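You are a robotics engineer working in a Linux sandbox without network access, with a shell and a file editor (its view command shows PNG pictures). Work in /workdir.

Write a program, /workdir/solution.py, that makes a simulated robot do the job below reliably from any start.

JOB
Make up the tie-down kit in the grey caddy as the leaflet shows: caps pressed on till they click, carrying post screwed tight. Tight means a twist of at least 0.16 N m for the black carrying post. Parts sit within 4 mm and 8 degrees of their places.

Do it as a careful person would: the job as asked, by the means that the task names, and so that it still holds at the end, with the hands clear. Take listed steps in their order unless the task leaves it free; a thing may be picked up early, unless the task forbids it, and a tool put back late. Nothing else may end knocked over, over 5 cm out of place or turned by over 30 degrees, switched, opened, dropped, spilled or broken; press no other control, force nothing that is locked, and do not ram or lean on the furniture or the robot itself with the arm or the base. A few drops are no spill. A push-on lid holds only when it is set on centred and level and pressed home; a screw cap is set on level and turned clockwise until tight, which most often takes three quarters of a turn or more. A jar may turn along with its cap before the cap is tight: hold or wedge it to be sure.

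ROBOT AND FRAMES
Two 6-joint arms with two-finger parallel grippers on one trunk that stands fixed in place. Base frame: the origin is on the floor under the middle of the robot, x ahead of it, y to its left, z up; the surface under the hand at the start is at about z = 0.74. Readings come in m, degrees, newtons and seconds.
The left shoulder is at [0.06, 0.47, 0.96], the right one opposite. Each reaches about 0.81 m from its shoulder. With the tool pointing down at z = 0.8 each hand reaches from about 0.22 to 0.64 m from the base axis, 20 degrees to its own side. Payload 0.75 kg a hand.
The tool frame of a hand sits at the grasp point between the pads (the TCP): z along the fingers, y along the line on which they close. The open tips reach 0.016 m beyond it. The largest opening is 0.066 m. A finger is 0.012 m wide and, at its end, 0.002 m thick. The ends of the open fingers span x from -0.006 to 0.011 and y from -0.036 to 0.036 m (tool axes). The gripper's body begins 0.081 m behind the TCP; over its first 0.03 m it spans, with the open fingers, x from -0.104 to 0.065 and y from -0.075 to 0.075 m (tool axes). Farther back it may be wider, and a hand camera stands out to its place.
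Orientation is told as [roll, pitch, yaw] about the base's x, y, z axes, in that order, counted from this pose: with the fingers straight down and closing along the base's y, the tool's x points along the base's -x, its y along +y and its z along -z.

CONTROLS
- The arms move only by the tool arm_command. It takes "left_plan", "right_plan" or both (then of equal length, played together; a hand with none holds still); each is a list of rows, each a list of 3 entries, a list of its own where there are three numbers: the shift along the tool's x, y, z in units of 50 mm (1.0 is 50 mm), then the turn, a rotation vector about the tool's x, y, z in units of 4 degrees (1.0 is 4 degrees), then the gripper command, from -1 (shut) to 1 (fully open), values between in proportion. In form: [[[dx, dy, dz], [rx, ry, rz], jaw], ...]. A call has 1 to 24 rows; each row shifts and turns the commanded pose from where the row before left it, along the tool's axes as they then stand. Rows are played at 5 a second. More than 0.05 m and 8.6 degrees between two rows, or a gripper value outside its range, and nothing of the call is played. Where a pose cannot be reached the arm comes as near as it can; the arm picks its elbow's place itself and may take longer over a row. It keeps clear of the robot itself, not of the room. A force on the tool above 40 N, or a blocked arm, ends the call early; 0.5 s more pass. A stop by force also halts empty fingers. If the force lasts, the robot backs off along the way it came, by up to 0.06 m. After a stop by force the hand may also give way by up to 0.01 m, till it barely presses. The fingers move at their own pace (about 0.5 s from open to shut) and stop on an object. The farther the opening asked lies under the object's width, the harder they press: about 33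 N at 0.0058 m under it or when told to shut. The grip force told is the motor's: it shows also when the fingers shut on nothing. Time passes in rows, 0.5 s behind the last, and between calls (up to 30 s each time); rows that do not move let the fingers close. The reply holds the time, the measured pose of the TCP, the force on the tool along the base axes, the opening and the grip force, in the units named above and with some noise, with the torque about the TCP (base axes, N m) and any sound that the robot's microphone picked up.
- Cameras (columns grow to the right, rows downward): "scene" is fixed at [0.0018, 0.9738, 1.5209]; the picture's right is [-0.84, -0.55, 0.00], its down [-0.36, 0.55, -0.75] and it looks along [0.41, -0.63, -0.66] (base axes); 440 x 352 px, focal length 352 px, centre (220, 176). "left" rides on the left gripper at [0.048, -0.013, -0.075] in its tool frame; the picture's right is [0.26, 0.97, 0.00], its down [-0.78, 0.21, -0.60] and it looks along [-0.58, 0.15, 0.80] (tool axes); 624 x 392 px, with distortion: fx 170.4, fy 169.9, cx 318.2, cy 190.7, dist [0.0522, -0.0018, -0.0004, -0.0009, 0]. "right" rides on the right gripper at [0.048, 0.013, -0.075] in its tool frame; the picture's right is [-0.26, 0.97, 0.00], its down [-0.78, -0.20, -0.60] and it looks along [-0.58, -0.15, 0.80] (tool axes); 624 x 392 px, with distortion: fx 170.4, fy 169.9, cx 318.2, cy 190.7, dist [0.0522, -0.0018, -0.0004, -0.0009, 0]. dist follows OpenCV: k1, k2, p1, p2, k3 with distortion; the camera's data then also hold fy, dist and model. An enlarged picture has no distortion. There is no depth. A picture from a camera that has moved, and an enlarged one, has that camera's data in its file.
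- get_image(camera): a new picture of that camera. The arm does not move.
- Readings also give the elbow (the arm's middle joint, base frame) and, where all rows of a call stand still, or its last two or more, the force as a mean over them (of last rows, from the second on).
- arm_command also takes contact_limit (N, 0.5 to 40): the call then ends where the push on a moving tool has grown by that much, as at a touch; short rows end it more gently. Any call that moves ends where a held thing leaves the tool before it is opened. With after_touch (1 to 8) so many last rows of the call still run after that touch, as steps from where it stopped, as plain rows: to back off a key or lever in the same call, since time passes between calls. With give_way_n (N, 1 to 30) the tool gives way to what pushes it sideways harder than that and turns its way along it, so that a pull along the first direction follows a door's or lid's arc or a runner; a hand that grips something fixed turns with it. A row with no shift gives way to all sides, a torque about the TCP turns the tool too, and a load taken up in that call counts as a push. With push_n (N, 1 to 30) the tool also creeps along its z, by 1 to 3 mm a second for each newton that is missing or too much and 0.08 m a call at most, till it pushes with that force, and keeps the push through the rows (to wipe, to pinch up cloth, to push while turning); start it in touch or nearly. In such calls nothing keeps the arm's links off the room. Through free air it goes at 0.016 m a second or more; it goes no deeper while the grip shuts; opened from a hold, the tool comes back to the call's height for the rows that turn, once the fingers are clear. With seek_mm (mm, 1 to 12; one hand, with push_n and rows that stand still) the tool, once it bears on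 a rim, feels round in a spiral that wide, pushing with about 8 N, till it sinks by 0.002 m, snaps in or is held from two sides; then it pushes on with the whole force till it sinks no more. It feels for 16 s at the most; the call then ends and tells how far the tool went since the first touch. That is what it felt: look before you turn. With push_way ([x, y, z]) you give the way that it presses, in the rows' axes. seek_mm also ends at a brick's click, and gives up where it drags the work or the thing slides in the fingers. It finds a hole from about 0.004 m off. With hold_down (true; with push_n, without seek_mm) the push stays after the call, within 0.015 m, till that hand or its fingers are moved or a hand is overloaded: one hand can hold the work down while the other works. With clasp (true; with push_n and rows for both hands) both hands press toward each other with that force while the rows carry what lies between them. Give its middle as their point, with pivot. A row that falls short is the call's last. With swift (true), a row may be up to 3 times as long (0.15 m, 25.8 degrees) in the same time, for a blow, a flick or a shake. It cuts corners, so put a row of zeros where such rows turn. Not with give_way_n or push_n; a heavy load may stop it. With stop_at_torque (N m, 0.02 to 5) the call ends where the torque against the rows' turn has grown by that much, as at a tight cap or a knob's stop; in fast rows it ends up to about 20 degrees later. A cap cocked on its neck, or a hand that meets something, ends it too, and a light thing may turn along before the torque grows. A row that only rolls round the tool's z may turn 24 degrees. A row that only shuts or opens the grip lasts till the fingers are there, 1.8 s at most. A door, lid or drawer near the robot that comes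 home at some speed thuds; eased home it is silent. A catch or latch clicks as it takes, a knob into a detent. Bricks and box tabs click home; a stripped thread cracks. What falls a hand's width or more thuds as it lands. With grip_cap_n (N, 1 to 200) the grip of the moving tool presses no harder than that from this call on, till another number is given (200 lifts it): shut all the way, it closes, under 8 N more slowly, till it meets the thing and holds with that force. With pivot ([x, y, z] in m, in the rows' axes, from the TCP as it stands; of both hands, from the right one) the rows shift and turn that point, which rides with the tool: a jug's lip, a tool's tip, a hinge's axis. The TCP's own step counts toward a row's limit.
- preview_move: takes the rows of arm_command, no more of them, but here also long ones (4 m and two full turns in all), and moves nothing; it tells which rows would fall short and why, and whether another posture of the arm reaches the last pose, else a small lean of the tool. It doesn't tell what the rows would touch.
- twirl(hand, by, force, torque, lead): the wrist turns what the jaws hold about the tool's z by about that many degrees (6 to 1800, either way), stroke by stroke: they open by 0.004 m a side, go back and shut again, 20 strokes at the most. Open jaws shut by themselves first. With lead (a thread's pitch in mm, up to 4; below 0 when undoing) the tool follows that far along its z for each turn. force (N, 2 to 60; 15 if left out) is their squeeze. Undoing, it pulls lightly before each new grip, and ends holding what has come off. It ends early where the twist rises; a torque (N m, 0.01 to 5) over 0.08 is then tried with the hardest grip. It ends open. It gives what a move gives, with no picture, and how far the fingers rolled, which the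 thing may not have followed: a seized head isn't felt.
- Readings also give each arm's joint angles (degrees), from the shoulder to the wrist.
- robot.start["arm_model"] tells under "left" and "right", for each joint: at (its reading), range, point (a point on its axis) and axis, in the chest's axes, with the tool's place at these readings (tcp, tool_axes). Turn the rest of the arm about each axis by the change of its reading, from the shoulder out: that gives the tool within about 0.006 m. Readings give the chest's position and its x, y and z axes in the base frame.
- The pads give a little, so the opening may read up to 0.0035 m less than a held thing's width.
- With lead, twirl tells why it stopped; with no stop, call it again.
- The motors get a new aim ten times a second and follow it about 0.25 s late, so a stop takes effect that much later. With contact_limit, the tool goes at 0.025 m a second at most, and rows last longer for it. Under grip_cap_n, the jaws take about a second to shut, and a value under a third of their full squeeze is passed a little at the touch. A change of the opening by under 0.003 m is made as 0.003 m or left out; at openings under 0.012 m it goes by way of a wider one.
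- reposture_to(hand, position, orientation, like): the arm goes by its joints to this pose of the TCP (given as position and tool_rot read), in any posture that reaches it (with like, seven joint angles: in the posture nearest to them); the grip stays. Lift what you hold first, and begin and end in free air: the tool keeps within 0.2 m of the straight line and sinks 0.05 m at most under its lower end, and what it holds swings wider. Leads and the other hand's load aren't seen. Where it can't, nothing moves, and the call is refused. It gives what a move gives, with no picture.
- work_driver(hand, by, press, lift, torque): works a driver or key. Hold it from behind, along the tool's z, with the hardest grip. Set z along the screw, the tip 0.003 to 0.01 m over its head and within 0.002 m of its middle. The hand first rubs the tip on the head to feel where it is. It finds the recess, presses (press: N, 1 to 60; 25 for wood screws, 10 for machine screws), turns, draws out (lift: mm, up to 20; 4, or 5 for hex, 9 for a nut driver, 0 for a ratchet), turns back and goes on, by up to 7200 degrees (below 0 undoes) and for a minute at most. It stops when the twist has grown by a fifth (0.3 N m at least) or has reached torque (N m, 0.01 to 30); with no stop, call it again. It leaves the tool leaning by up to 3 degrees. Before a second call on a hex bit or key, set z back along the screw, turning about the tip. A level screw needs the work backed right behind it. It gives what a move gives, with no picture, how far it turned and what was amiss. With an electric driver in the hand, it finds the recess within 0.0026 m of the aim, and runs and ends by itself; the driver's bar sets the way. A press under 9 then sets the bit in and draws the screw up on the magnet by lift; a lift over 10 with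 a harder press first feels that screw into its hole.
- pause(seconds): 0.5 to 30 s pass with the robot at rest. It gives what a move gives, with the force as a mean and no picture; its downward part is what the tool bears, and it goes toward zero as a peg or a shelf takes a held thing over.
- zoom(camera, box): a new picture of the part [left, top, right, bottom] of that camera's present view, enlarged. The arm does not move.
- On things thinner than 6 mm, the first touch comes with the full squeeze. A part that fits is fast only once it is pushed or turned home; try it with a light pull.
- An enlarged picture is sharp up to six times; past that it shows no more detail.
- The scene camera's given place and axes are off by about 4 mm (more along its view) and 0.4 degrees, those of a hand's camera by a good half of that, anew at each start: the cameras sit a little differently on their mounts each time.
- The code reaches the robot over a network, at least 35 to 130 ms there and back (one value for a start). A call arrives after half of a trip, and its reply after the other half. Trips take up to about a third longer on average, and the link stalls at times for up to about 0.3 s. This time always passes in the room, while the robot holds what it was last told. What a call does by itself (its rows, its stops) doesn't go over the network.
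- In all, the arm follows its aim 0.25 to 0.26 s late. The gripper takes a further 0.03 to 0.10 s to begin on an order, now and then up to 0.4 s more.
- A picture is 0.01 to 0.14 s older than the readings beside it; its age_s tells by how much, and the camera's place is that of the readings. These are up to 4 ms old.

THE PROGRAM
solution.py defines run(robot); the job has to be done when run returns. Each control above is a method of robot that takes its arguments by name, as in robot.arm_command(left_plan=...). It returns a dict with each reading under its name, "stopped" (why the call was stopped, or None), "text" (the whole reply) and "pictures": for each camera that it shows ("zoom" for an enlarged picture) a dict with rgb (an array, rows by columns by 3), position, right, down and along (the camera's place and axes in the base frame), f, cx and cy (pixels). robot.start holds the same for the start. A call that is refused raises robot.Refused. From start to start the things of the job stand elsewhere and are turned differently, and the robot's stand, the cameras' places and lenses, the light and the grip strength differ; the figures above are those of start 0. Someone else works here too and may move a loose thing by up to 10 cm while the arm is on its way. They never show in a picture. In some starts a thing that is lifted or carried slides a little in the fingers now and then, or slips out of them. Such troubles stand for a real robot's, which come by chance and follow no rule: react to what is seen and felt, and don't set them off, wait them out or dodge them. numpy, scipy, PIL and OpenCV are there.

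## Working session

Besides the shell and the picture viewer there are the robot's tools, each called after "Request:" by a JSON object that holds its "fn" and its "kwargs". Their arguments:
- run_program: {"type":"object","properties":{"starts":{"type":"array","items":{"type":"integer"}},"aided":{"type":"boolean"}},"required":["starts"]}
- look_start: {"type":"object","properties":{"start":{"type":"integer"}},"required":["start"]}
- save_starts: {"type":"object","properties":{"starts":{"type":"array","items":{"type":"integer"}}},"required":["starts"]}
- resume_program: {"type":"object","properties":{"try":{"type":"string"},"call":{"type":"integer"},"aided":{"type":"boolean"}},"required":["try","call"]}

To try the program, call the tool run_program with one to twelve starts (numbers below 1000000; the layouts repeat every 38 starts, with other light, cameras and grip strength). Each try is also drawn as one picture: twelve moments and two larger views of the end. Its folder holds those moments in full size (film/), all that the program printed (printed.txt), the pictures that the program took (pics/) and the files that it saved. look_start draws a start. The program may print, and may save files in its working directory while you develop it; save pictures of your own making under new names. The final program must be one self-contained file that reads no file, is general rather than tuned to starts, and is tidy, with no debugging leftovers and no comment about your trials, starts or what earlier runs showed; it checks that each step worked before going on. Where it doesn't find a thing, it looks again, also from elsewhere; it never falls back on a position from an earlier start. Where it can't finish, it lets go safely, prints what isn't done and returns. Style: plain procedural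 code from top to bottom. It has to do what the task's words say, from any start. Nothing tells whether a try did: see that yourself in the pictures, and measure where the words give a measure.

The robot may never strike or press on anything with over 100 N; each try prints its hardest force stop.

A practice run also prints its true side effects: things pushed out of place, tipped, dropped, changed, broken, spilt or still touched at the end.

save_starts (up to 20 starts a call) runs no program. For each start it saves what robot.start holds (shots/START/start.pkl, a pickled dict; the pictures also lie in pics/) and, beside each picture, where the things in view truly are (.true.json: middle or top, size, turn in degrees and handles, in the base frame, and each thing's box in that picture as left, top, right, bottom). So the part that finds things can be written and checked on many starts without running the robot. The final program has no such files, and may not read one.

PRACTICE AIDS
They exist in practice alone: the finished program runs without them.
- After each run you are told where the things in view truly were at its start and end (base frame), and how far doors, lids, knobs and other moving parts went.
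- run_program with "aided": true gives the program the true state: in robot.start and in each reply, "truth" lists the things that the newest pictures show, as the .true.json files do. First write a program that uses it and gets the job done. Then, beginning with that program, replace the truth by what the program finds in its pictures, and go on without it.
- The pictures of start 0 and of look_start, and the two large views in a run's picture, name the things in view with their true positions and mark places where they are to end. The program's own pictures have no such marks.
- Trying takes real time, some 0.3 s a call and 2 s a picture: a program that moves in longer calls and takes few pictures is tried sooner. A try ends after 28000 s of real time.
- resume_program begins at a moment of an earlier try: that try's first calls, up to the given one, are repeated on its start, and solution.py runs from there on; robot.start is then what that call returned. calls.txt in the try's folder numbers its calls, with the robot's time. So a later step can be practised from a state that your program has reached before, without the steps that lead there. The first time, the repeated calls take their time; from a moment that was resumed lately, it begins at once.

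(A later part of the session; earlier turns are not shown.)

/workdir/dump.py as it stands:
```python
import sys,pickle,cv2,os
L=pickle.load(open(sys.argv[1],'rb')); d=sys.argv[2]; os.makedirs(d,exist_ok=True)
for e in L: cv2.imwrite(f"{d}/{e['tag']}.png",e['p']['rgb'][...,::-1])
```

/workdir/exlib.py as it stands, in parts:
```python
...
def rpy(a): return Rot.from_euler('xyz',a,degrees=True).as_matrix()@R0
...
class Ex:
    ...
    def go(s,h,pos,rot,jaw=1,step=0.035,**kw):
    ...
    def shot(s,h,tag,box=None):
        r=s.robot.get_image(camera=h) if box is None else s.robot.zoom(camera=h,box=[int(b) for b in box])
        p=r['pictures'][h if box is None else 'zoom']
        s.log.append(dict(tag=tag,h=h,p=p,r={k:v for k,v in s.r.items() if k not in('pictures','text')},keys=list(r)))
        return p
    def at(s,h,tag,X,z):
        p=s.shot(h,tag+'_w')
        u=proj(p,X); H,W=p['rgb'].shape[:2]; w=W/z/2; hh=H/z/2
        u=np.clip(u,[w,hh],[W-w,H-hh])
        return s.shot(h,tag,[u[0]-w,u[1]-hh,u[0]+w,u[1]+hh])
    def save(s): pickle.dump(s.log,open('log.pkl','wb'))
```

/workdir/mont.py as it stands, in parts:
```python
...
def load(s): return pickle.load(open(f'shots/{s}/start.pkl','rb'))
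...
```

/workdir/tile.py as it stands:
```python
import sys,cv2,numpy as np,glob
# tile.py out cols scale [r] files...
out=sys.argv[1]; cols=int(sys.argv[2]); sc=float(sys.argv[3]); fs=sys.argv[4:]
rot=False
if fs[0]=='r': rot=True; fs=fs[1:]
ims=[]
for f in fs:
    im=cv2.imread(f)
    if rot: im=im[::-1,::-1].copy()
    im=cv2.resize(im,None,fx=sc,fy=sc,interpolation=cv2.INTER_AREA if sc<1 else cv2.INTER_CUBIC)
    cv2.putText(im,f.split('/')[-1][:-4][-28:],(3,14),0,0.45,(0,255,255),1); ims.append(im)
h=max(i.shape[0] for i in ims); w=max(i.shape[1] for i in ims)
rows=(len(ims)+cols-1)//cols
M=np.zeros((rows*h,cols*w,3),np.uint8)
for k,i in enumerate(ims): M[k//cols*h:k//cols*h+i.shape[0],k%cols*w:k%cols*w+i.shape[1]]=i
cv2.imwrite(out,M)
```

View /workdir/v/a.png

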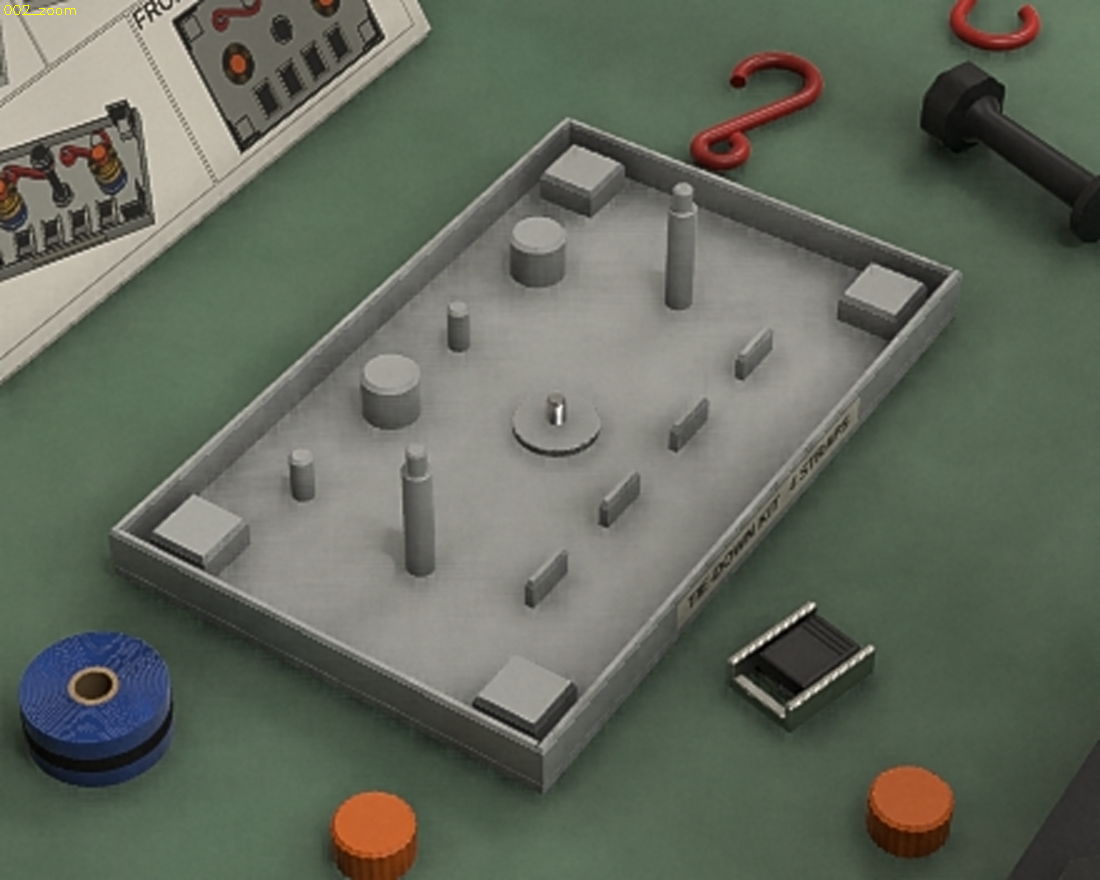

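```bash
mkdir -p /workdir/src; cd /workdir; cat > vis0.py <<'E'
import numpy as np, cv2
from scipy.spatial import ConvexHull
from scipy.spatial.transform import Rotation

def pose(p=(0,0,0),R=None):
    T=np.eye(4); T[:3,3]=p
    if R is not None: T[:3,:3]=R
    return T
def turn(axis,a): return Rotation.from_rotvec(np.eye(3)[axis]*a).as_matrix()
def flat(x,y,z,yaw): return pose((x,y,z),turn(2,yaw))
def apply(T,P): return P@T[:3,:3].T+T[:3,3]
inv=np.linalg.inv
def nudge(d): return pose(d[:3],Rotation.from_rotvec(d[3:]).as_matrix())
def gap(A,B):
    D=inv(A)@B; return np.r_[D[:3,3],Rotation.from_matrix(D[:3,:3]).as_rotvec()]
def campose(p):
    R=np.stack([p['right'],p['down'],p['along']],1); u,_,v=np.linalg.svd(R); return pose(p['position'],u@v)
def pixels(p,X):
    z=np.maximum(X[...,2],1e-3); x=X[...,0]/z; y=X[...,1]/z
    if 'dist' in p:
        k1,k2,p1,p2,_=p['dist']; r2=np.minimum(x*x+y*y,9); k=1+k1*r2+k2*r2*r2
        x,y=x*k+2*p1*x*y+p2*(r2+2*x*x),y*k+p1*(r2+2*y*y)+2*p2*x*y
    return np.stack([p['cx']+p['f']*x-.5,p['cy']+p.get('fy',p['f'])*y-.5],-1)
def ring(x,y,z,r,n=24,ph=0.):
    a=np.arange(n)*2*np.pi/n+ph; return np.stack([x+r*np.cos(a),y+r*np.sin(a),np.full(n,z)],1)
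def rect(x,y,z,a,b): return np.array([[x-a,y-b,z],[x+a,y-b,z],[x+a,y+b,z],[x-a,y+b,z]],float)
def prism(top,z): return np.vstack([top,top*[1,1,0]+[0,0,z]])
def along(loop,step,n=None):
    P=[];D=[]
    for i,(a,b) in enumerate(zip(loop,np.roll(loop,-1,0))):
        L=np.linalg.norm(b-a); k=max(1,int(round(L/step))) if n is None else n[i%len(n)]
        t=(np.arange(k)[:,None]+.5)/k; P.append(a+t*(b-a)); D.append(np.tile((b-a)/L,(k,1)))
    return np.vstack(P),np.vstack(D)
def planes(v): return np.unique(np.round(ConvexHull(v).equations,7),axis=0)
def hidden(eye,P,solids,m=0.0004):
    out=np.zeros(len(P),bool)
    for E in solids:
        a=E[:,:3]@eye+E[:,3]+m; b=P@E[:,:3].T+E[:,3]+m
        with np.errstate(all='ignore'): t=a/(a-b)
        lo=np.where((a>0)&(b<=0),t,0).max(1); hi=np.where((a<=0)&(b>0),t,1).min(1)
        out|=(lo<hi)&~((a>0)&(b>0)).any(1)
    return out
def sample(img,u):
    sh=u.shape[:-1]; u=u.reshape(-1,u.shape[-2],2).astype(np.float32)
    return cv2.remap(img,u[...,0],u[...,1],cv2.INTER_LINEAR,borderMode=cv2.BORDER_REPLICATE).reshape(sh+img.shape[2:])
def draw(p,us,cols=((0,255,255),),sc=2):
    im=cv2.resize(p['rgb'][...,::-1],None,fx=sc,fy=sc,interpolation=cv2.INTER_CUBIC)
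    for u,c in zip(us,cols):
        for q in u:
            if np.abs(q).max()<5000: cv2.circle(im,tuple(np.round(((q+.5)*sc-.5)*8).astype(int)),8,c,-1,cv2.LINE_AA,3)
    return im
E
cat > ba_caddy.py <<'E'
import pickle,json,sys
from vis0 import *
from scipy.optimize import least_squares
np.set_printoptions(precision=2,suppress=True,linewidth=200)
G=dict(rz=20,rw=3.5,bx=136,by=76,bs=13,bz=16,sx=95,sy=0,sr=4,sz=69.5,p1=-88,p2=22,py=63.5,pr=4,pz=23,q1=-29,q2=81,qy=63.5,qr=11,qz=23,r1=26,r2=78,ry=-45,ra=10,rb=1.2,rh=16,dr=18,dz=8,tr=3.5,tz=18,dy=0)
try: G.update(json.load(open('G.json')))
except Exception: pass
def model(g):
    L=[(rect(0,0,g['rz'],160,100),(60,40)),(rect(0,0,g['rz'],160-g['rw'],100-g['rw'])[::-1],(60,40))]
    for a in(-1,1):
        for b in(-1,1): L.append((rect(a*g['bx'],b*g['by'],g['bz'],g['bs'],g['bs']),(8,)))
        L.append((ring(a*g['sx'],g['sy'],g['sz'],g['sr'],16),(1,)))
        for k in('r1','r2'): L.append((rect(a*g[k],g['ry'],g['rh'],g['ra'],g['rb']),(8,1)))
    for k in'12':
        L.append((ring(g['p'+k],g['py'],g['pz'],g['pr'],16),(1,))); L.append((ring(g['q'+k],g['qy'],g['qz'],g['qr'],32),(1,)))
    L.append((ring(0,g['dy'],g['dz'],g['dr'],40),(1,))); L.append((ring(0,g['dy'],g['tz'],g['tr'],16),(1,)))
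    E=[along(l/1000,1,n) for l,n in L]
    return np.vstack([e[0] for e in E]),np.vstack([e[1] for e in E]),L
def solids(g):
    L=model(g)[2]; S=[planes(prism(l,0)/1000) for l,n in L[2:]]
    w=g['rw']/2
    for a in(-1,1): S+=[planes(prism(rect(a*(160-w),0,g['rz'],w,100),0)/1000),planes(prism(rect(0,a*(100-w),g['rz'],160,w),0)/1000)]
    return S
def normals(p,T,P,D):
    u=pixels(p,apply(T,P)); t=pixels(p,apply(T,P+D*1e-4))-u; t/=np.linalg.norm(t,axis=1)[:,None]
    return u,np.stack([-t[:,1],t[:,0]],1)
def measure(p,T,g,rng):
    P,D,_=model(g); u,n=normals(p,T,P,D); H,W=p['g'].shape
    ok=(u[:,0]>3)&(u[:,0]<W-4)&(u[:,1]>3)&(u[:,1]<H-4)&(apply(T,P)[:,2]>.02)&~hidden(inv(T)[:3,3],P,solids(g))
    s=np.arange(-rng,rng+.01,.25); prof=lambda o:sample(p['g'],u[:,None]+n[:,None]*(s+o)[None,:,None])
    gr=prof(-.5)-prof(.5); ok&=sample(p['dark'],u[None])[0]<.1
    w=gr*np.exp(-.5*(s/rng*1.5)**2); w[:,1:-1]*=(gr[:,1:-1]>=gr[:,:-2])&(gr[:,1:-1]>=gr[:,2:]); w[:,[0,-1]]=0
    k=w.argmax(1); st=w.max(1); ok&=st>.012
    i=np.nonzero(ok)[0]; return i,u[i]+n[i]*s[k[i],None],n[i],np.minimum(st[i]/.04,1)
def coarse(p,T,g):
    P,D,_=model(g); im=cv2.GaussianBlur(p['g'],(0,0),1.5); gx=cv2.Sobel(im,cv2.CV_32F,1,0)/8; gy=cv2.Sobel(im,cv2.CV_32F,0,1)/8; best=(-1e9,)
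    H,W=im.shape; vis=~hidden(inv(T)[:3,3],P,solids(g)); P=P[vis];D=D[vis]; m=cv2.dilate(p['dark'],np.ones((5,5)))<.1; gx*=m; gy*=m
    gx=np.pad(gx,1);gy=np.pad(gy,1)
    for it,(a,t) in enumerate([(.04,.006),(.02,.005),(.01,.003),(.005,.002),(.003,.001)]):
        rs=np.random.RandomState(it); C=[T]+[nudge(np.r_[rs.randn(3)*t,rs.randn(3)*a])@T for _ in range(1500)]; sc=[]
        for c in C:
            u,n=normals(p,c,P,D); v=-(sample(gx,u[None]+1)[0]*n[:,0]+sample(gy,u[None]+1)[0]*n[:,1]); sc.append(np.clip(v,-.02,.02).sum())
        T=C[int(np.argmax(sc))]
    return T
def prep(p):
    g=cv2.cvtColor(p['rgb'],cv2.COLOR_RGB2GRAY).astype(np.float32); p['g']=cv2.GaussianBlur(np.log(g+20),(0,0),.7); p['dark']=cv2.dilate((cv2.GaussianBlur(g,(0,0),2)<48).astype(np.float32),np.ones((9,9)))
if __name__=='__main__':
    W=flat(.454,.263,.74,np.radians(-91))
    try: pics,Ts=pickle.load(open('ba.pkl','rb'))
    except Exception:
        pics=[e['p'] for e in pickle.load(open('runs/007_start0/log.pkl','rb')) if e['tag'].startswith('caddy') and e['tag'][5]!='5']
        c=json.load(open('runs/004_start0/pics/002_zoom.json')); c['rgb']=cv2.imread('runs/004_start0/pics/002_zoom.png')[...,::-1].copy(); pics.append(c)
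        for p in pics: prep(p)
        Ts=[]
        for k,p in enumerate(pics):
            Ts.append(coarse(p,inv(campose(p))@(W if k<14 else W@pose((.0075,-.005,0))),G) if k%2==0 else Ts[-1])
    keys=list(G)
    for rng in (4,3,2.5,2,2):
        M=[measure(p,T,G,rng*(1 if 'dist' not in p else .7)) for p,T in zip(pics,Ts)]
        g0=np.array([G[k] for k in keys],float)
        def f(x):
            P=model(dict(zip(keys,g0+x[:len(keys)])))[0]; r=[x[:len(keys)]*.05]
            for k,(p,T,(i,u,n,w)) in enumerate(zip(pics,Ts,M)):
                d=x[len(keys)+6*k:][:6]*1e-3; r.append(((pixels(p,apply(nudge(d)@T,P[i]))-u)*n).sum(1)*w)
            return np.concatenate(r)
        s=least_squares(f,np.zeros(len(keys)+6*len(pics)),loss='cauchy',f_scale=rng/5,max_nfev=12)
        G=dict(zip(keys,np.round(g0+s.x[:len(keys)],2))); Ts=[nudge(s.x[len(keys)+6*k:][:6]*1e-3)@T for k,T in enumerate(Ts)]
        print(rng,np.median(np.abs(s.fun)),len(s.fun))
    print({k:float(v) for k,v in G.items()}); json.dump(G,open('G.json','w')); pickle.dump((pics,Ts),open('ba.pkl','wb'))
    for p,T in zip(pics,Ts):
        C=W@inv(T); c=campose(p); print((C[:3,3]-c[:3,3])*1000,np.degrees(Rotation.from_matrix(C[:3,:3]@c[:3,:3].T).as_rotvec()))
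    P=model(G)[0]
    ims=[draw(pics[k],[pixels(pics[k],apply(Ts[k],P))],[(0,0,255)],1.5)[:582] for k in (1,3,7,8)]
    cv2.imwrite('v/a.png',np.vstack([np.hstack(ims[:2]),np.hstack(ims[2:])]))
E
time python3 ba_caddy.py
```

```text
4 0.36215347628250494 5043
3 0.30136884316293194 5320
2.5 0.25960949481503953 5322
2 0.24035071306573885 5236
2 0.2441606050052288 5273
{'rz': 20.93, 'rw': 4.45, 'bx': 135.81, 'by': 75.92, 'bs': 12.65, 'bz': 17.96, 'sx': 94.7, 'sy': -0.08, 'sr': 3.71, 'sz': 64.36, 'p1': -87.55, 'p2': 20.03, 'py': 61.76, 'pr': 4.64, 'pz': 23.3, 'q1': -28.29, 'q2': 79.47, 'qy': 61.84, 'qr': 12.21, 'qz': 22.71, 'r1': 25.93, 'r2': 77.86, 'ry': -46.85, 'ra': 10.56, 'rb': 1.24, 'rh': 17.3, 'dr': 17.69, 'dz': 7.41, 'tr': 3.02, 'tz': 19.9, 'dy': 0.13}
[ 1.76  5.71 -5.5 ] [-1.37  0.81 -3.42]
[ 0.27  5.54 -4.72] [-1.32  0.48 -3.47]
[ 1.68  5.36 -4.81] [-1.37  0.74 -3.15]
[ 0.28  5.24 -4.65] [-1.27  0.23 -3.16]
[ 0.6   6.03 -4.64] [-1.27  0.84 -3.4 ]
[-1.92  6.75 -4.45] [-1.43  0.06 -3.56]
[-3.46  2.16 -4.36] [-1.65  0.17 -3.15]
[-2.16  1.45 -3.99] [-1.45  0.55 -3.14]
[ 4.86  2.52 -6.29] [-1.    0.77 -3.26]
[ 4.41  2.94 -5.82] [-1.12  0.68 -3.34]
[-0.91  3.18 -4.37] [-1.45  0.56 -2.91]
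[-1.58  2.83 -4.05] [-1.25  0.34 -2.95]
[ 4.71  5.18 -5.08] [-1.1   1.24 -3.4 ]
[ 3.36  5.68 -5.09] [-1.33  0.81 -3.42]
[ 4.68  0.38 -1.05] [ 0.35 -0.26 -0.13]
real	0m50.145s
user	0m59.411s
sys	0m0.485s
```

View /workdir/v/a.png

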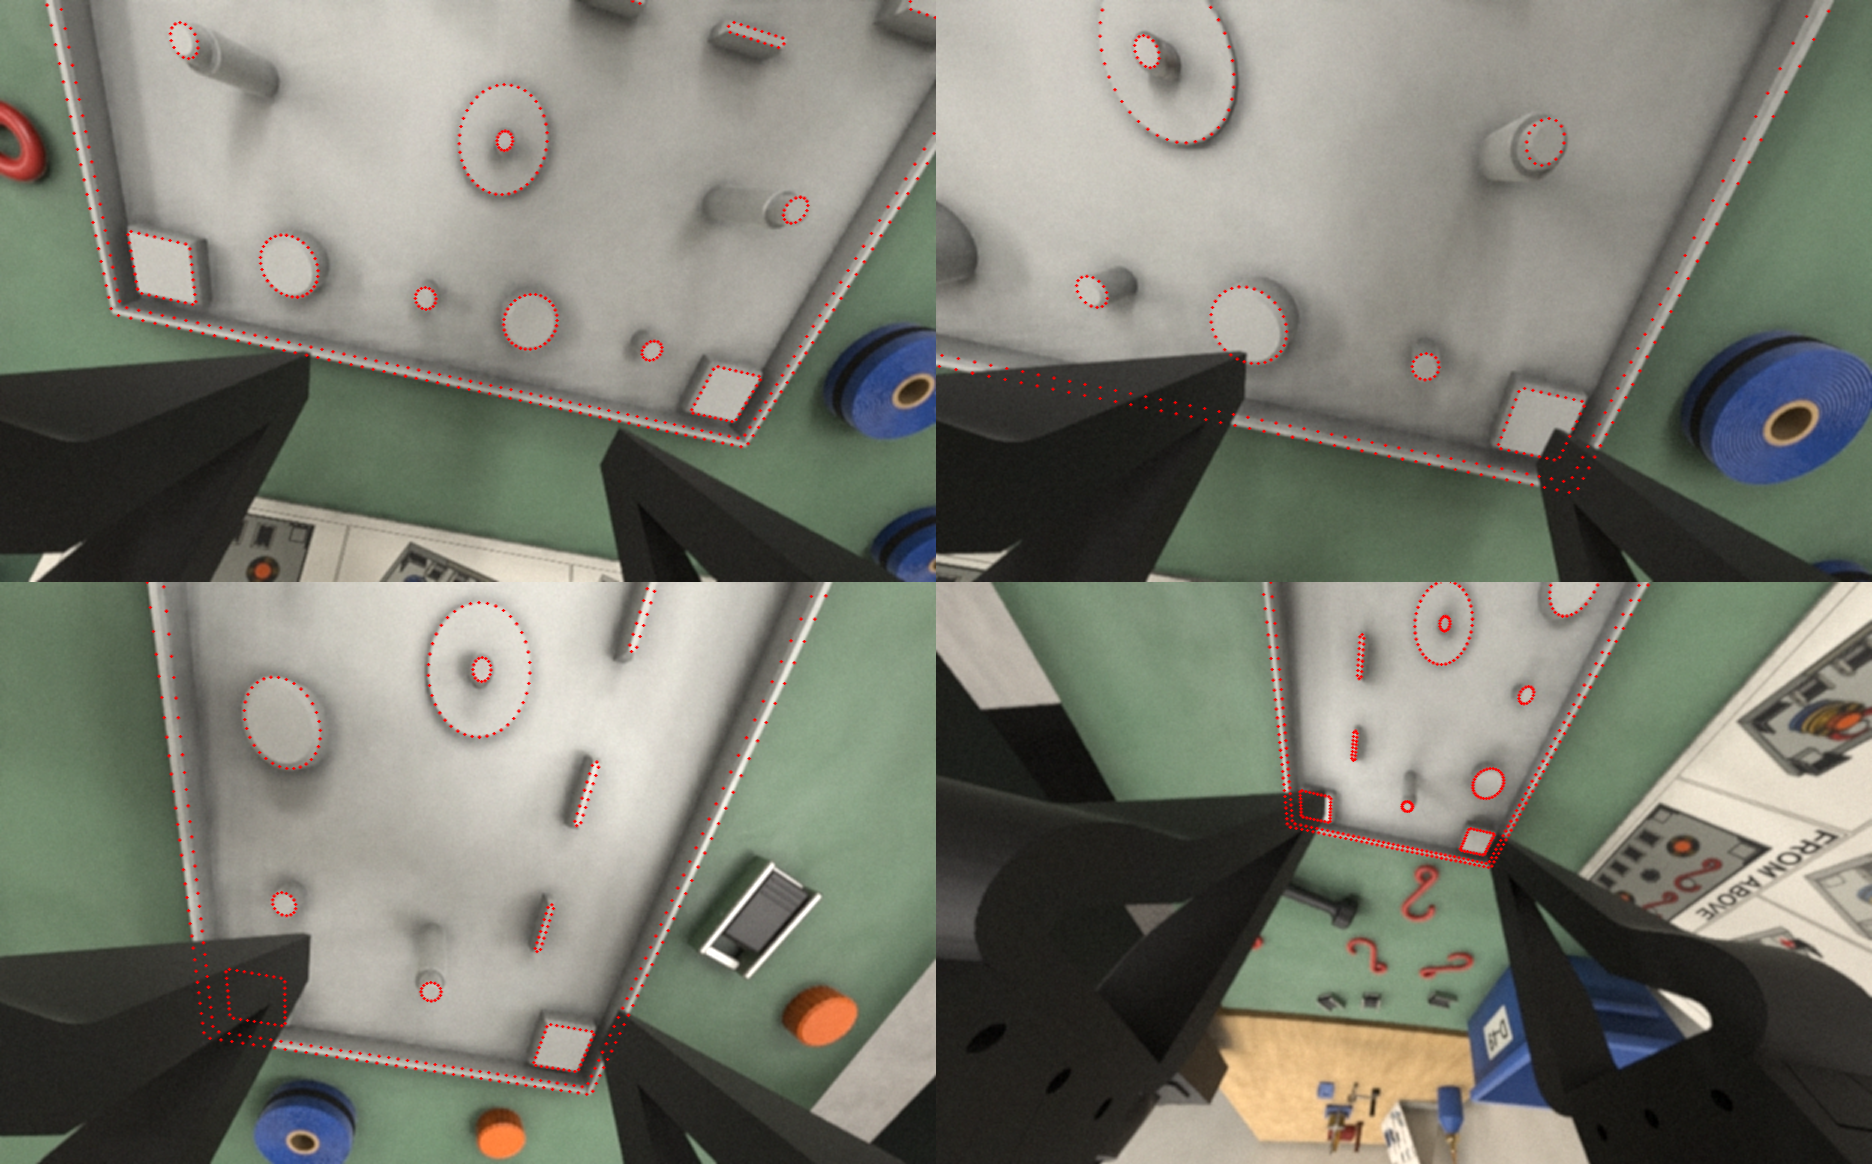

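```bash
cd /workdir; python3 - <<'E'
s=open('ba_caddy.py').read()
s=s.replace("p['g']=cv2.GaussianBlur(np.log(g+20),(0,0),.7)","p['g']=cv2.GaussianBlur(g/150,(0,0),.6)")
s=s.replace("    keys=list(G)\n","""    for p in pics: prep(p)
    dz=69.3-G['sz']
    for k in ('rz','bz','sz','pz','qz','rh','dz','tz'): G[k]+=dz
    Ts=[T@pose((0,0,-dz/1000)) for T in Ts]
    keys=[k for k in G if k!='sz']
""")
s=s.replace("P=model(dict(zip(keys,g0+x[:len(keys)])))[0]; r=[x[:len(keys)]*.05]","P=model(dict(zip(keys,g0+x[:len(keys)]),sz=69.3))[0]; r=[x[:len(keys)]*.05]")
s=s.replace("*n).sum(1)*w)","*n).sum(1)*w+w*x[-3+(0 if 'dist' in p else 1)]+w*('dist' in p)*0)")
s=s.replace("np.zeros(len(keys)+6*len(pics))","np.zeros(len(keys)+6*len(pics)+3)")
s=s.replace("G=dict(zip(keys,np.round(g0+s.x[:len(keys)],2)));","G=dict(zip(keys,np.round(g0+s.x[:len(keys)],2)),sz=69.3);")
s=s.replace("len(s.fun))","len(s.fun),s.x[-3:])").replace("(4,3,2.5,2,2)","(2.5,2,2)")
s=s[:s.index("    P=model(G)[0]\n    ims")]+'''
    def X():
        L=[rect(0,0,0,160,100),rect(0,0,6,157,97)]
        for a in(-1,1): L+=[ring(a*95,0,6,6),ring(a*95,0,57,6),ring(a*95,0,68,4.5)]+[rect(a*136,b*76,6,13,13) for b in(-1,1)]+[rect(a*k,-47,6,11,1.5) for k in(26,78)]
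        for k in'12': L+=[ring(G['p'+k],62,6,5),ring(G['q'+k],62,6,13)]
        L+=[ring(0,0,6,18),ring(0,0,12,4)]
        return np.vstack([along(l/1000,.002)[0] for l in L])
    P=X(); S=solids(G); ims=[]
    for k,(x0,y0) in((14,(30,100)),(1,(80,0))):
        v=~hidden(inv(Ts[k])[:3,3],P,S[:0])
        ims.append(draw(pics[k],[pixels(pics[k],apply(Ts[k],P[v]))],[(0,0,255)],4)[y0*4:y0*4+900,x0*4:x0*4+950])
    cv2.imwrite('v/a.png',np.hstack(ims))
'''
open('ba_caddy.py','w').write(s)
E
time python3 ba_caddy.py
```

```text
2.5 0.24124696844120713 5383 [ -0.07  -0.06 -43.66]
2 0.22560206084493217 5277 [ -0.04  -0.02 251.82]
2 0.23327657867065432 5266 [ -0.02  -0.01 123.97]
{'rz': 25.69, 'rw': 4.33, 'bx': 135.83, 'by': 75.9, 'bs': 12.53, 'bz': 22.79, 'sx': 94.68, 'sy': -0.03, 'sr': 3.7, 'p1': -87.61, 'p2': 20.07, 'py': 61.77, 'pr': 4.63, 'pz': 28.25, 'q1': -28.52, 'q2': 79.4, 'qy': 62.04, 'qr': 12.37, 'qz': 27.64, 'r1': 25.89, 'r2': 77.89, 'ry': -46.9, 'ra': 10.54, 'rb': 1.2, 'rh': 22.21, 'dr': 17.69, 'dz': 12.26, 'tr': 3.02, 'tz': 24.71, 'dy': 0.1, 'sz': 69.3}
[ 1.3   5.97 -0.53] [-1.42  0.71 -3.44]
[0.22 5.53 0.16] [-1.31  0.47 -3.45]
[1.76 5.51 0.02] [-1.41  0.76 -3.14]
[0.05 5.56 0.14] [-1.34  0.14 -3.17]
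[0.91 6.01 0.49] [-1.28  0.95 -3.41]
[-1.98  6.62  0.46] [-1.41  0.05 -3.55]
[-3.54  2.11  0.52] [-1.63  0.15 -3.16]
[-2.54  1.56  0.97] [-1.48  0.45 -3.14]
[ 4.82  2.17 -1.31] [-0.91  0.78 -3.27]
[ 4.13  2.71 -0.86] [-1.07  0.62 -3.34]
[-0.96  3.2   0.51] [-1.45  0.55 -2.92]
[-1.8   3.04  0.8 ] [-1.3   0.29 -3.  ]
[ 5.04  4.56 -0.22] [-0.94  1.34 -3.38]
[ 3.49  5.66 -0.11] [-1.34  0.85 -3.44]
[4.24 0.64 4.27] [ 0.35 -0.26 -0.12]
real	0m17.610s
user	0m21.600s
sys	0m0.282s
```

View /workdir/v/a.png

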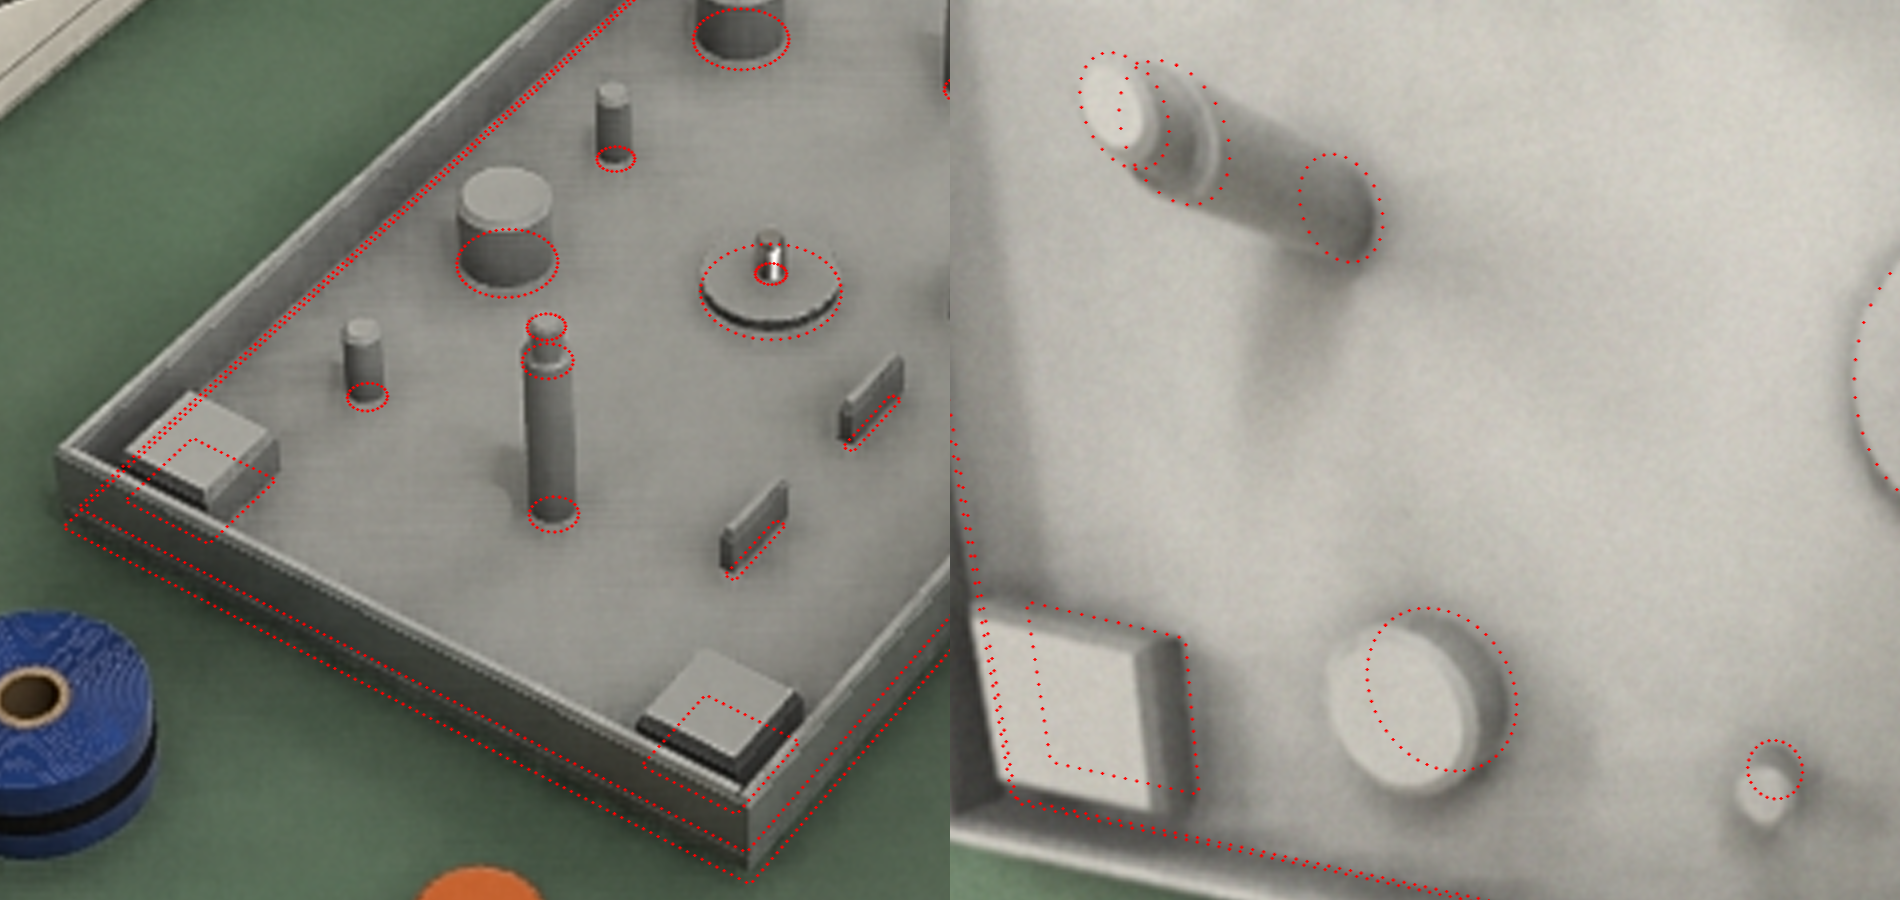

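```bash
cd /workdir; cp exlib.py solution.py; cat >> solution.py <<'E'
def run(robot):
    import io,contextlib
    e=Ex(robot)
    T=robot.start['truth']; cad=[t for t in T if 'caddy' in t['name']][0]; C=np.array(cad['centre'])
    s0=abs(C[1]-.263)<.002
    with contextlib.redirect_stdout(io.StringIO()):
        e.go('right',[0.3,-0.35,1.0],[0,0,0])
        if s0:
            e.go('left',[0.62,0.19,0.90],[0,-50,0])
            e.shot('left','leaf_w'); e.shot('left','leaf',[220,0,420,126]); e.shot('left','leaf2',[220,40,420,166])
            e.go('left',[0.45,0.4,0.95],[0,0,0])
            for name,X in [('cap',[0.393,0.476,0.748]),('guard',[0.306,0.683,0.762])]:
                for j,(yaw,d,z,pit) in enumerate([(0,0.04,0.86,0),(0,-0.02,0.85,0),(70,-0.02,0.85,0),(-60,-0.02,0.85,-25)]):
                    c,s=np.cos(np.radians(yaw)),np.sin(np.radians(yaw))
                    e.go('left',[X[0]+d*c,X[1]+d*s,z+0.01],[0,pit,yaw])
                    e.at('left',f'{name}{j}',X,3.5)
                e.go('left',[X[0],X[1],0.92],[0,0,0])
        rs=np.random.RandomState(1)
        for h in ('left','right'):
            sh=np.array([.06,.47 if h=='left' else -.47]); az=np.degrees(np.arctan2(*(C[:2]-sh)[::-1]))
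            for k in range(22 if h=='left' else 10):
                for _ in range(1000):
                    rot=[rs.uniform(-5,5),rs.uniform(-35,10),az+rs.uniform(-100,100)*(1 if h=='left' else .4)]
                    p=np.array([C[0]+rs.uniform(-.2,.1),C[1]+rs.uniform(-.3,.25),rs.uniform(.87,.93)]); R=rpy(rot)
                    w=p-.2*R[:,2]; d=C-(p+R@[.048,0,-.075]); d/=np.linalg.norm(d)
                    if np.linalg.norm(w-[*sh,.96])<.59 and p[0]>.28 and p[0]<.58 and d@R@[-.35,0,.94]>.85: break
                else: continue
                e.go(h,p,rot); e.go(h,p,rot); e.shot(h,f'{h}{k}')
                if k%5==0: e.shot(h,f'z{h}{k}',[140,0,496,224])
            if s0:
                for j,jaw in enumerate([1,.5,0,-.5,-.8,-1]):
                    e.go(h,p,rot,jaw=jaw); e.go(h,p,rot,jaw=jaw); e.shot(h,f'fin{h}{j}')
            e.go(h,[0.3,.4*np.sign(sh[1]),1.0],[0,0,0])
        if s0:
            X=[0.37,0.0,0.755]
            for j,(yaw,d,z,pit) in enumerate([(90,0.04,0.88,0),(90,-0.03,0.86,0),(20,-0.06,0.86,0),(140,-0.03,0.86,0)]):
                c,s=np.cos(np.radians(yaw)),np.sin(np.radians(yaw))
                e.go('right',[X[0]+d*c,X[1]+d*s,z+0.01],[0,pit,yaw])
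                e.at('right',f'post{j}',X,2.2)
    e.save()
E
```

```text
(no output)
```

Request:
{"fn": "run_program", "kwargs": {"starts": [0,27], "aided": true}}

```text
start 0: the program ran to its end; ended at 163 s after 185 calls; force stops 0; side effects: none; picture: runs/009_start0/film.png
truly, at the start (base frame, m): grey strap caddy middle [0.454, 0.263, 0.775], turned -91.0 degrees; black corner guard middle [0.393, 0.643, 0.762], turned -57.0 degrees; blue strap coil middle [0.605, 0.59, 0.752], turned 178.0 degrees; red strap hook middle [0.497, 0.027, 0.744], turned -86.0 degrees; cam buckle middle [0.307, 0.323, 0.747], turned -15.0 degrees; black corner guard middle [0.482, 0.697, 0.762], turned 155.0 degrees; blue strap coil middle [0.509, 0.486, 0.752], turned -109.0 degrees; red strap hook middle [0.449, -0.122, 0.744], turned 124.0 degrees; cam buckle middle [0.397, -0.282, 0.747], turned -144.0 degrees; black corner guard middle [0.306, 0.683, 0.762], turned -162.0 degrees; yellow strap coil middle [0.633, 0.686, 0.752], turned -20.0 degrees; red strap hook middle [0.27, -0.09, 0.744], turned -87.0 degrees; cam buckle middle [0.597, -0.222, 0.747], turned -102.0 degrees; black corner guard middle [0.475, 0.611, 0.762], turned -82.0 degrees; yellow strap coil middle [0.388, 0.565, 0.752], turned 2.0 degrees; red strap hook middle [0.572, -0.12, 0.744], turned 48.0 degrees
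truly, at the end (base frame, m): grey strap caddy middle [0.529, 0.272, 0.775], turned -91.0 degrees; black corner guard middle [0.393, 0.643, 0.762], turned -57.0 degrees; blue strap coil middle [0.605, 0.59, 0.752], turned 178.0 degrees; red strap hook middle [0.497, 0.027, 0.744], turned -86.0 degrees; cam buckle middle [0.307, 0.323, 0.747], turned -15.0 degrees; black corner guard middle [0.482, 0.697, 0.762], turned 155.0 degrees; blue strap coil middle [0.509, 0.486, 0.752], turned -109.0 degrees; red strap hook middle [0.449, -0.122, 0.744], turned 124.0 degrees; cam buckle middle [0.397, -0.282, 0.747], turned -144.0 degrees; black corner guard middle [0.306, 0.683, 0.762], turned -162.0 degrees; yellow strap coil middle [0.633, 0.686, 0.752], turned -20.0 degrees; red strap hook middle [0.27, -0.09, 0.744], turned -87.0 degrees; cam buckle middle [0.597, -0.222, 0.747], turned -102.0 degrees; black corner guard middle [0.475, 0.611, 0.762], turned -82.0 degrees; yellow strap coil middle [0.388, 0.565, 0.752], turned 2.0 degrees; red strap hook middle [0.572, -0.12, 0.744], turned 48.0 degrees

start 27: the program ran to its end; ended at 101 s after 106 calls; force stops 0; side effects: none; picture: runs/009_start27/film.png
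truly, at the start (base frame, m): grey strap caddy middle [0.412, 0.098, 0.775], turned -89.0 degrees; black corner guard middle [0.218, 0.603, 0.762], turned 154.0 degrees; blue strap coil middle [0.315, 0.59, 0.752], turned 142.0 degrees; red strap hook middle [0.428, -0.137, 0.744], turned -84.0 degrees; cam buckle middle [0.358, -0.125, 0.747], turned 83.0 degrees; black corner guard middle [0.363, 0.436, 0.762], turned -19.0 degrees; blue strap coil middle [0.492, 0.359, 0.752], turned -2.0 degrees; red strap hook middle [0.434, -0.256, 0.744], turned -80.0 degrees; cam buckle middle [0.551, -0.387, 0.747], turned 110.0 degrees; black corner guard middle [0.432, 0.468, 0.762], turned -171.0 degrees; yellow strap coil middle [0.354, 0.348, 0.752], turned -124.0 degrees; red strap hook middle [0.526, -0.18, 0.744], turned -86.0 degrees; cam buckle middle [0.218, -0.087, 0.747], turned -164.0 degrees; black corner guard middle [0.263, 0.37, 0.762], turned -61.0 degrees; yellow strap coil middle [0.245, 0.255, 0.752], turned 37.0 degrees; red strap hook middle [0.531, -0.292, 0.744], turned 15.0 degrees
truly, at the end (base frame, m): grey strap caddy middle [0.412, 0.098, 0.775], turned -89.0 degrees; black corner guard middle [0.218, 0.603, 0.762], turned 154.0 degrees; blue strap coil middle [0.315, 0.59, 0.752], turned 142.0 degrees; red strap hook middle [0.428, -0.137, 0.744], turned -84.0 degrees; cam buckle middle [0.358, -0.125, 0.747], turned 83.0 degrees; black corner guard middle [0.363, 0.436, 0.762], turned -19.0 degrees; blue strap coil middle [0.492, 0.359, 0.752], turned -2.0 degrees; red strap hook middle [0.434, -0.256, 0.744], turned -80.0 degrees; cam buckle middle [0.551, -0.387, 0.747], turned 110.0 degrees; black corner guard middle [0.432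, 0.468, 0.762], turned -171.0 degrees; yellow strap coil middle [0.354, 0.348, 0.752], turned -124.0 degrees; red strap hook middle [0.526, -0.18, 0.744], turned -86.0 degrees; cam buckle middle [0.218, -0.087, 0.747], turned -164.0 degrees; black corner guard middle [0.263, 0.37, 0.762], turned -61.0 degrees; yellow strap coil middle [0.245, 0.255, 0.752], turned 37.0 degrees; red strap hook middle [0.531, -0.292, 0.744], turned 15.0 degrees
```

```bash
cd /workdir; ls -la --time-style=full-iso runs/009* runs/010* | grep -E "runs|log|solution"; python3 dump.py runs/009_start0/log.pkl e9; python3 tile.py v/a.png 4 0.75 e9/leaf.png e9/leaf2.png e9/cap[03].png e9/guard?.png e9/post?.png e9/finleft[0245].png
```

```text
runs/009_start0:
-rw-r--r--  1 agent agent 57324572 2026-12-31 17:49:18.270012016 +0000 log.pkl
-rw-r--r--  1 agent agent     4342 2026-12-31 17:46:48.126005683 +0000 solution.py
runs/009_start27:
-rw-r--r--  1 agent agent 28700691 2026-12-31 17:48:19.882009553 +0000 log.pkl
-rw-r--r--  1 agent agent     4342 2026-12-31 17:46:48.484740085 +0000 solution.pyls: cannot access 'runs/010*': No such file or directory
```

View /workdir/v/a.png

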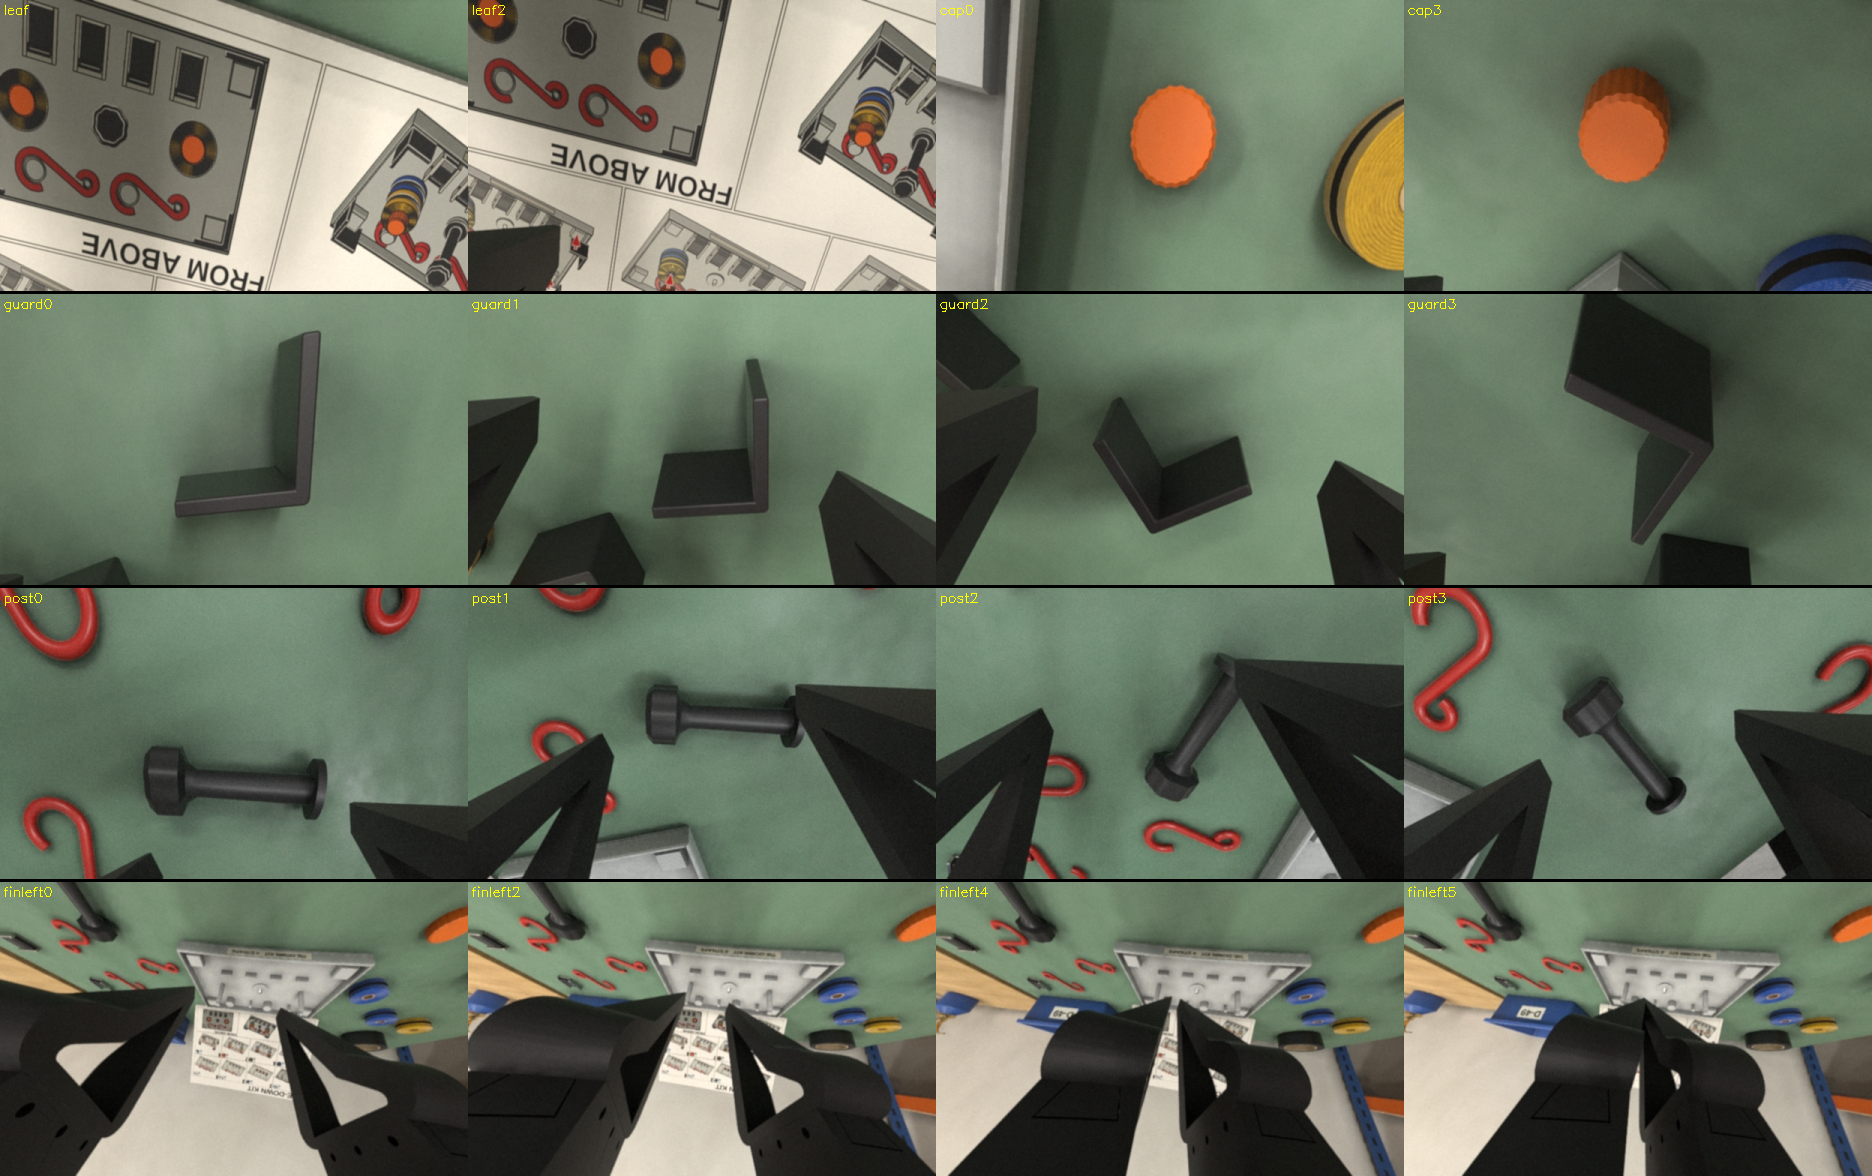

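```bash
cd /workdir; python3 - <<'E'
import pickle
from vis0 import *
L={e['tag']:e['p'] for e in pickle.load(open('runs/009_start0/log.pkl','rb'))}
p=L['leaf']; q=L['leaf_w']
cv2.imwrite('v/b.png',cv2.resize(p['rgb'][:,:400,::-1],None,fx=3,fy=3,interpolation=cv2.INTER_CUBIC))
E
```

```text
(no output)
```

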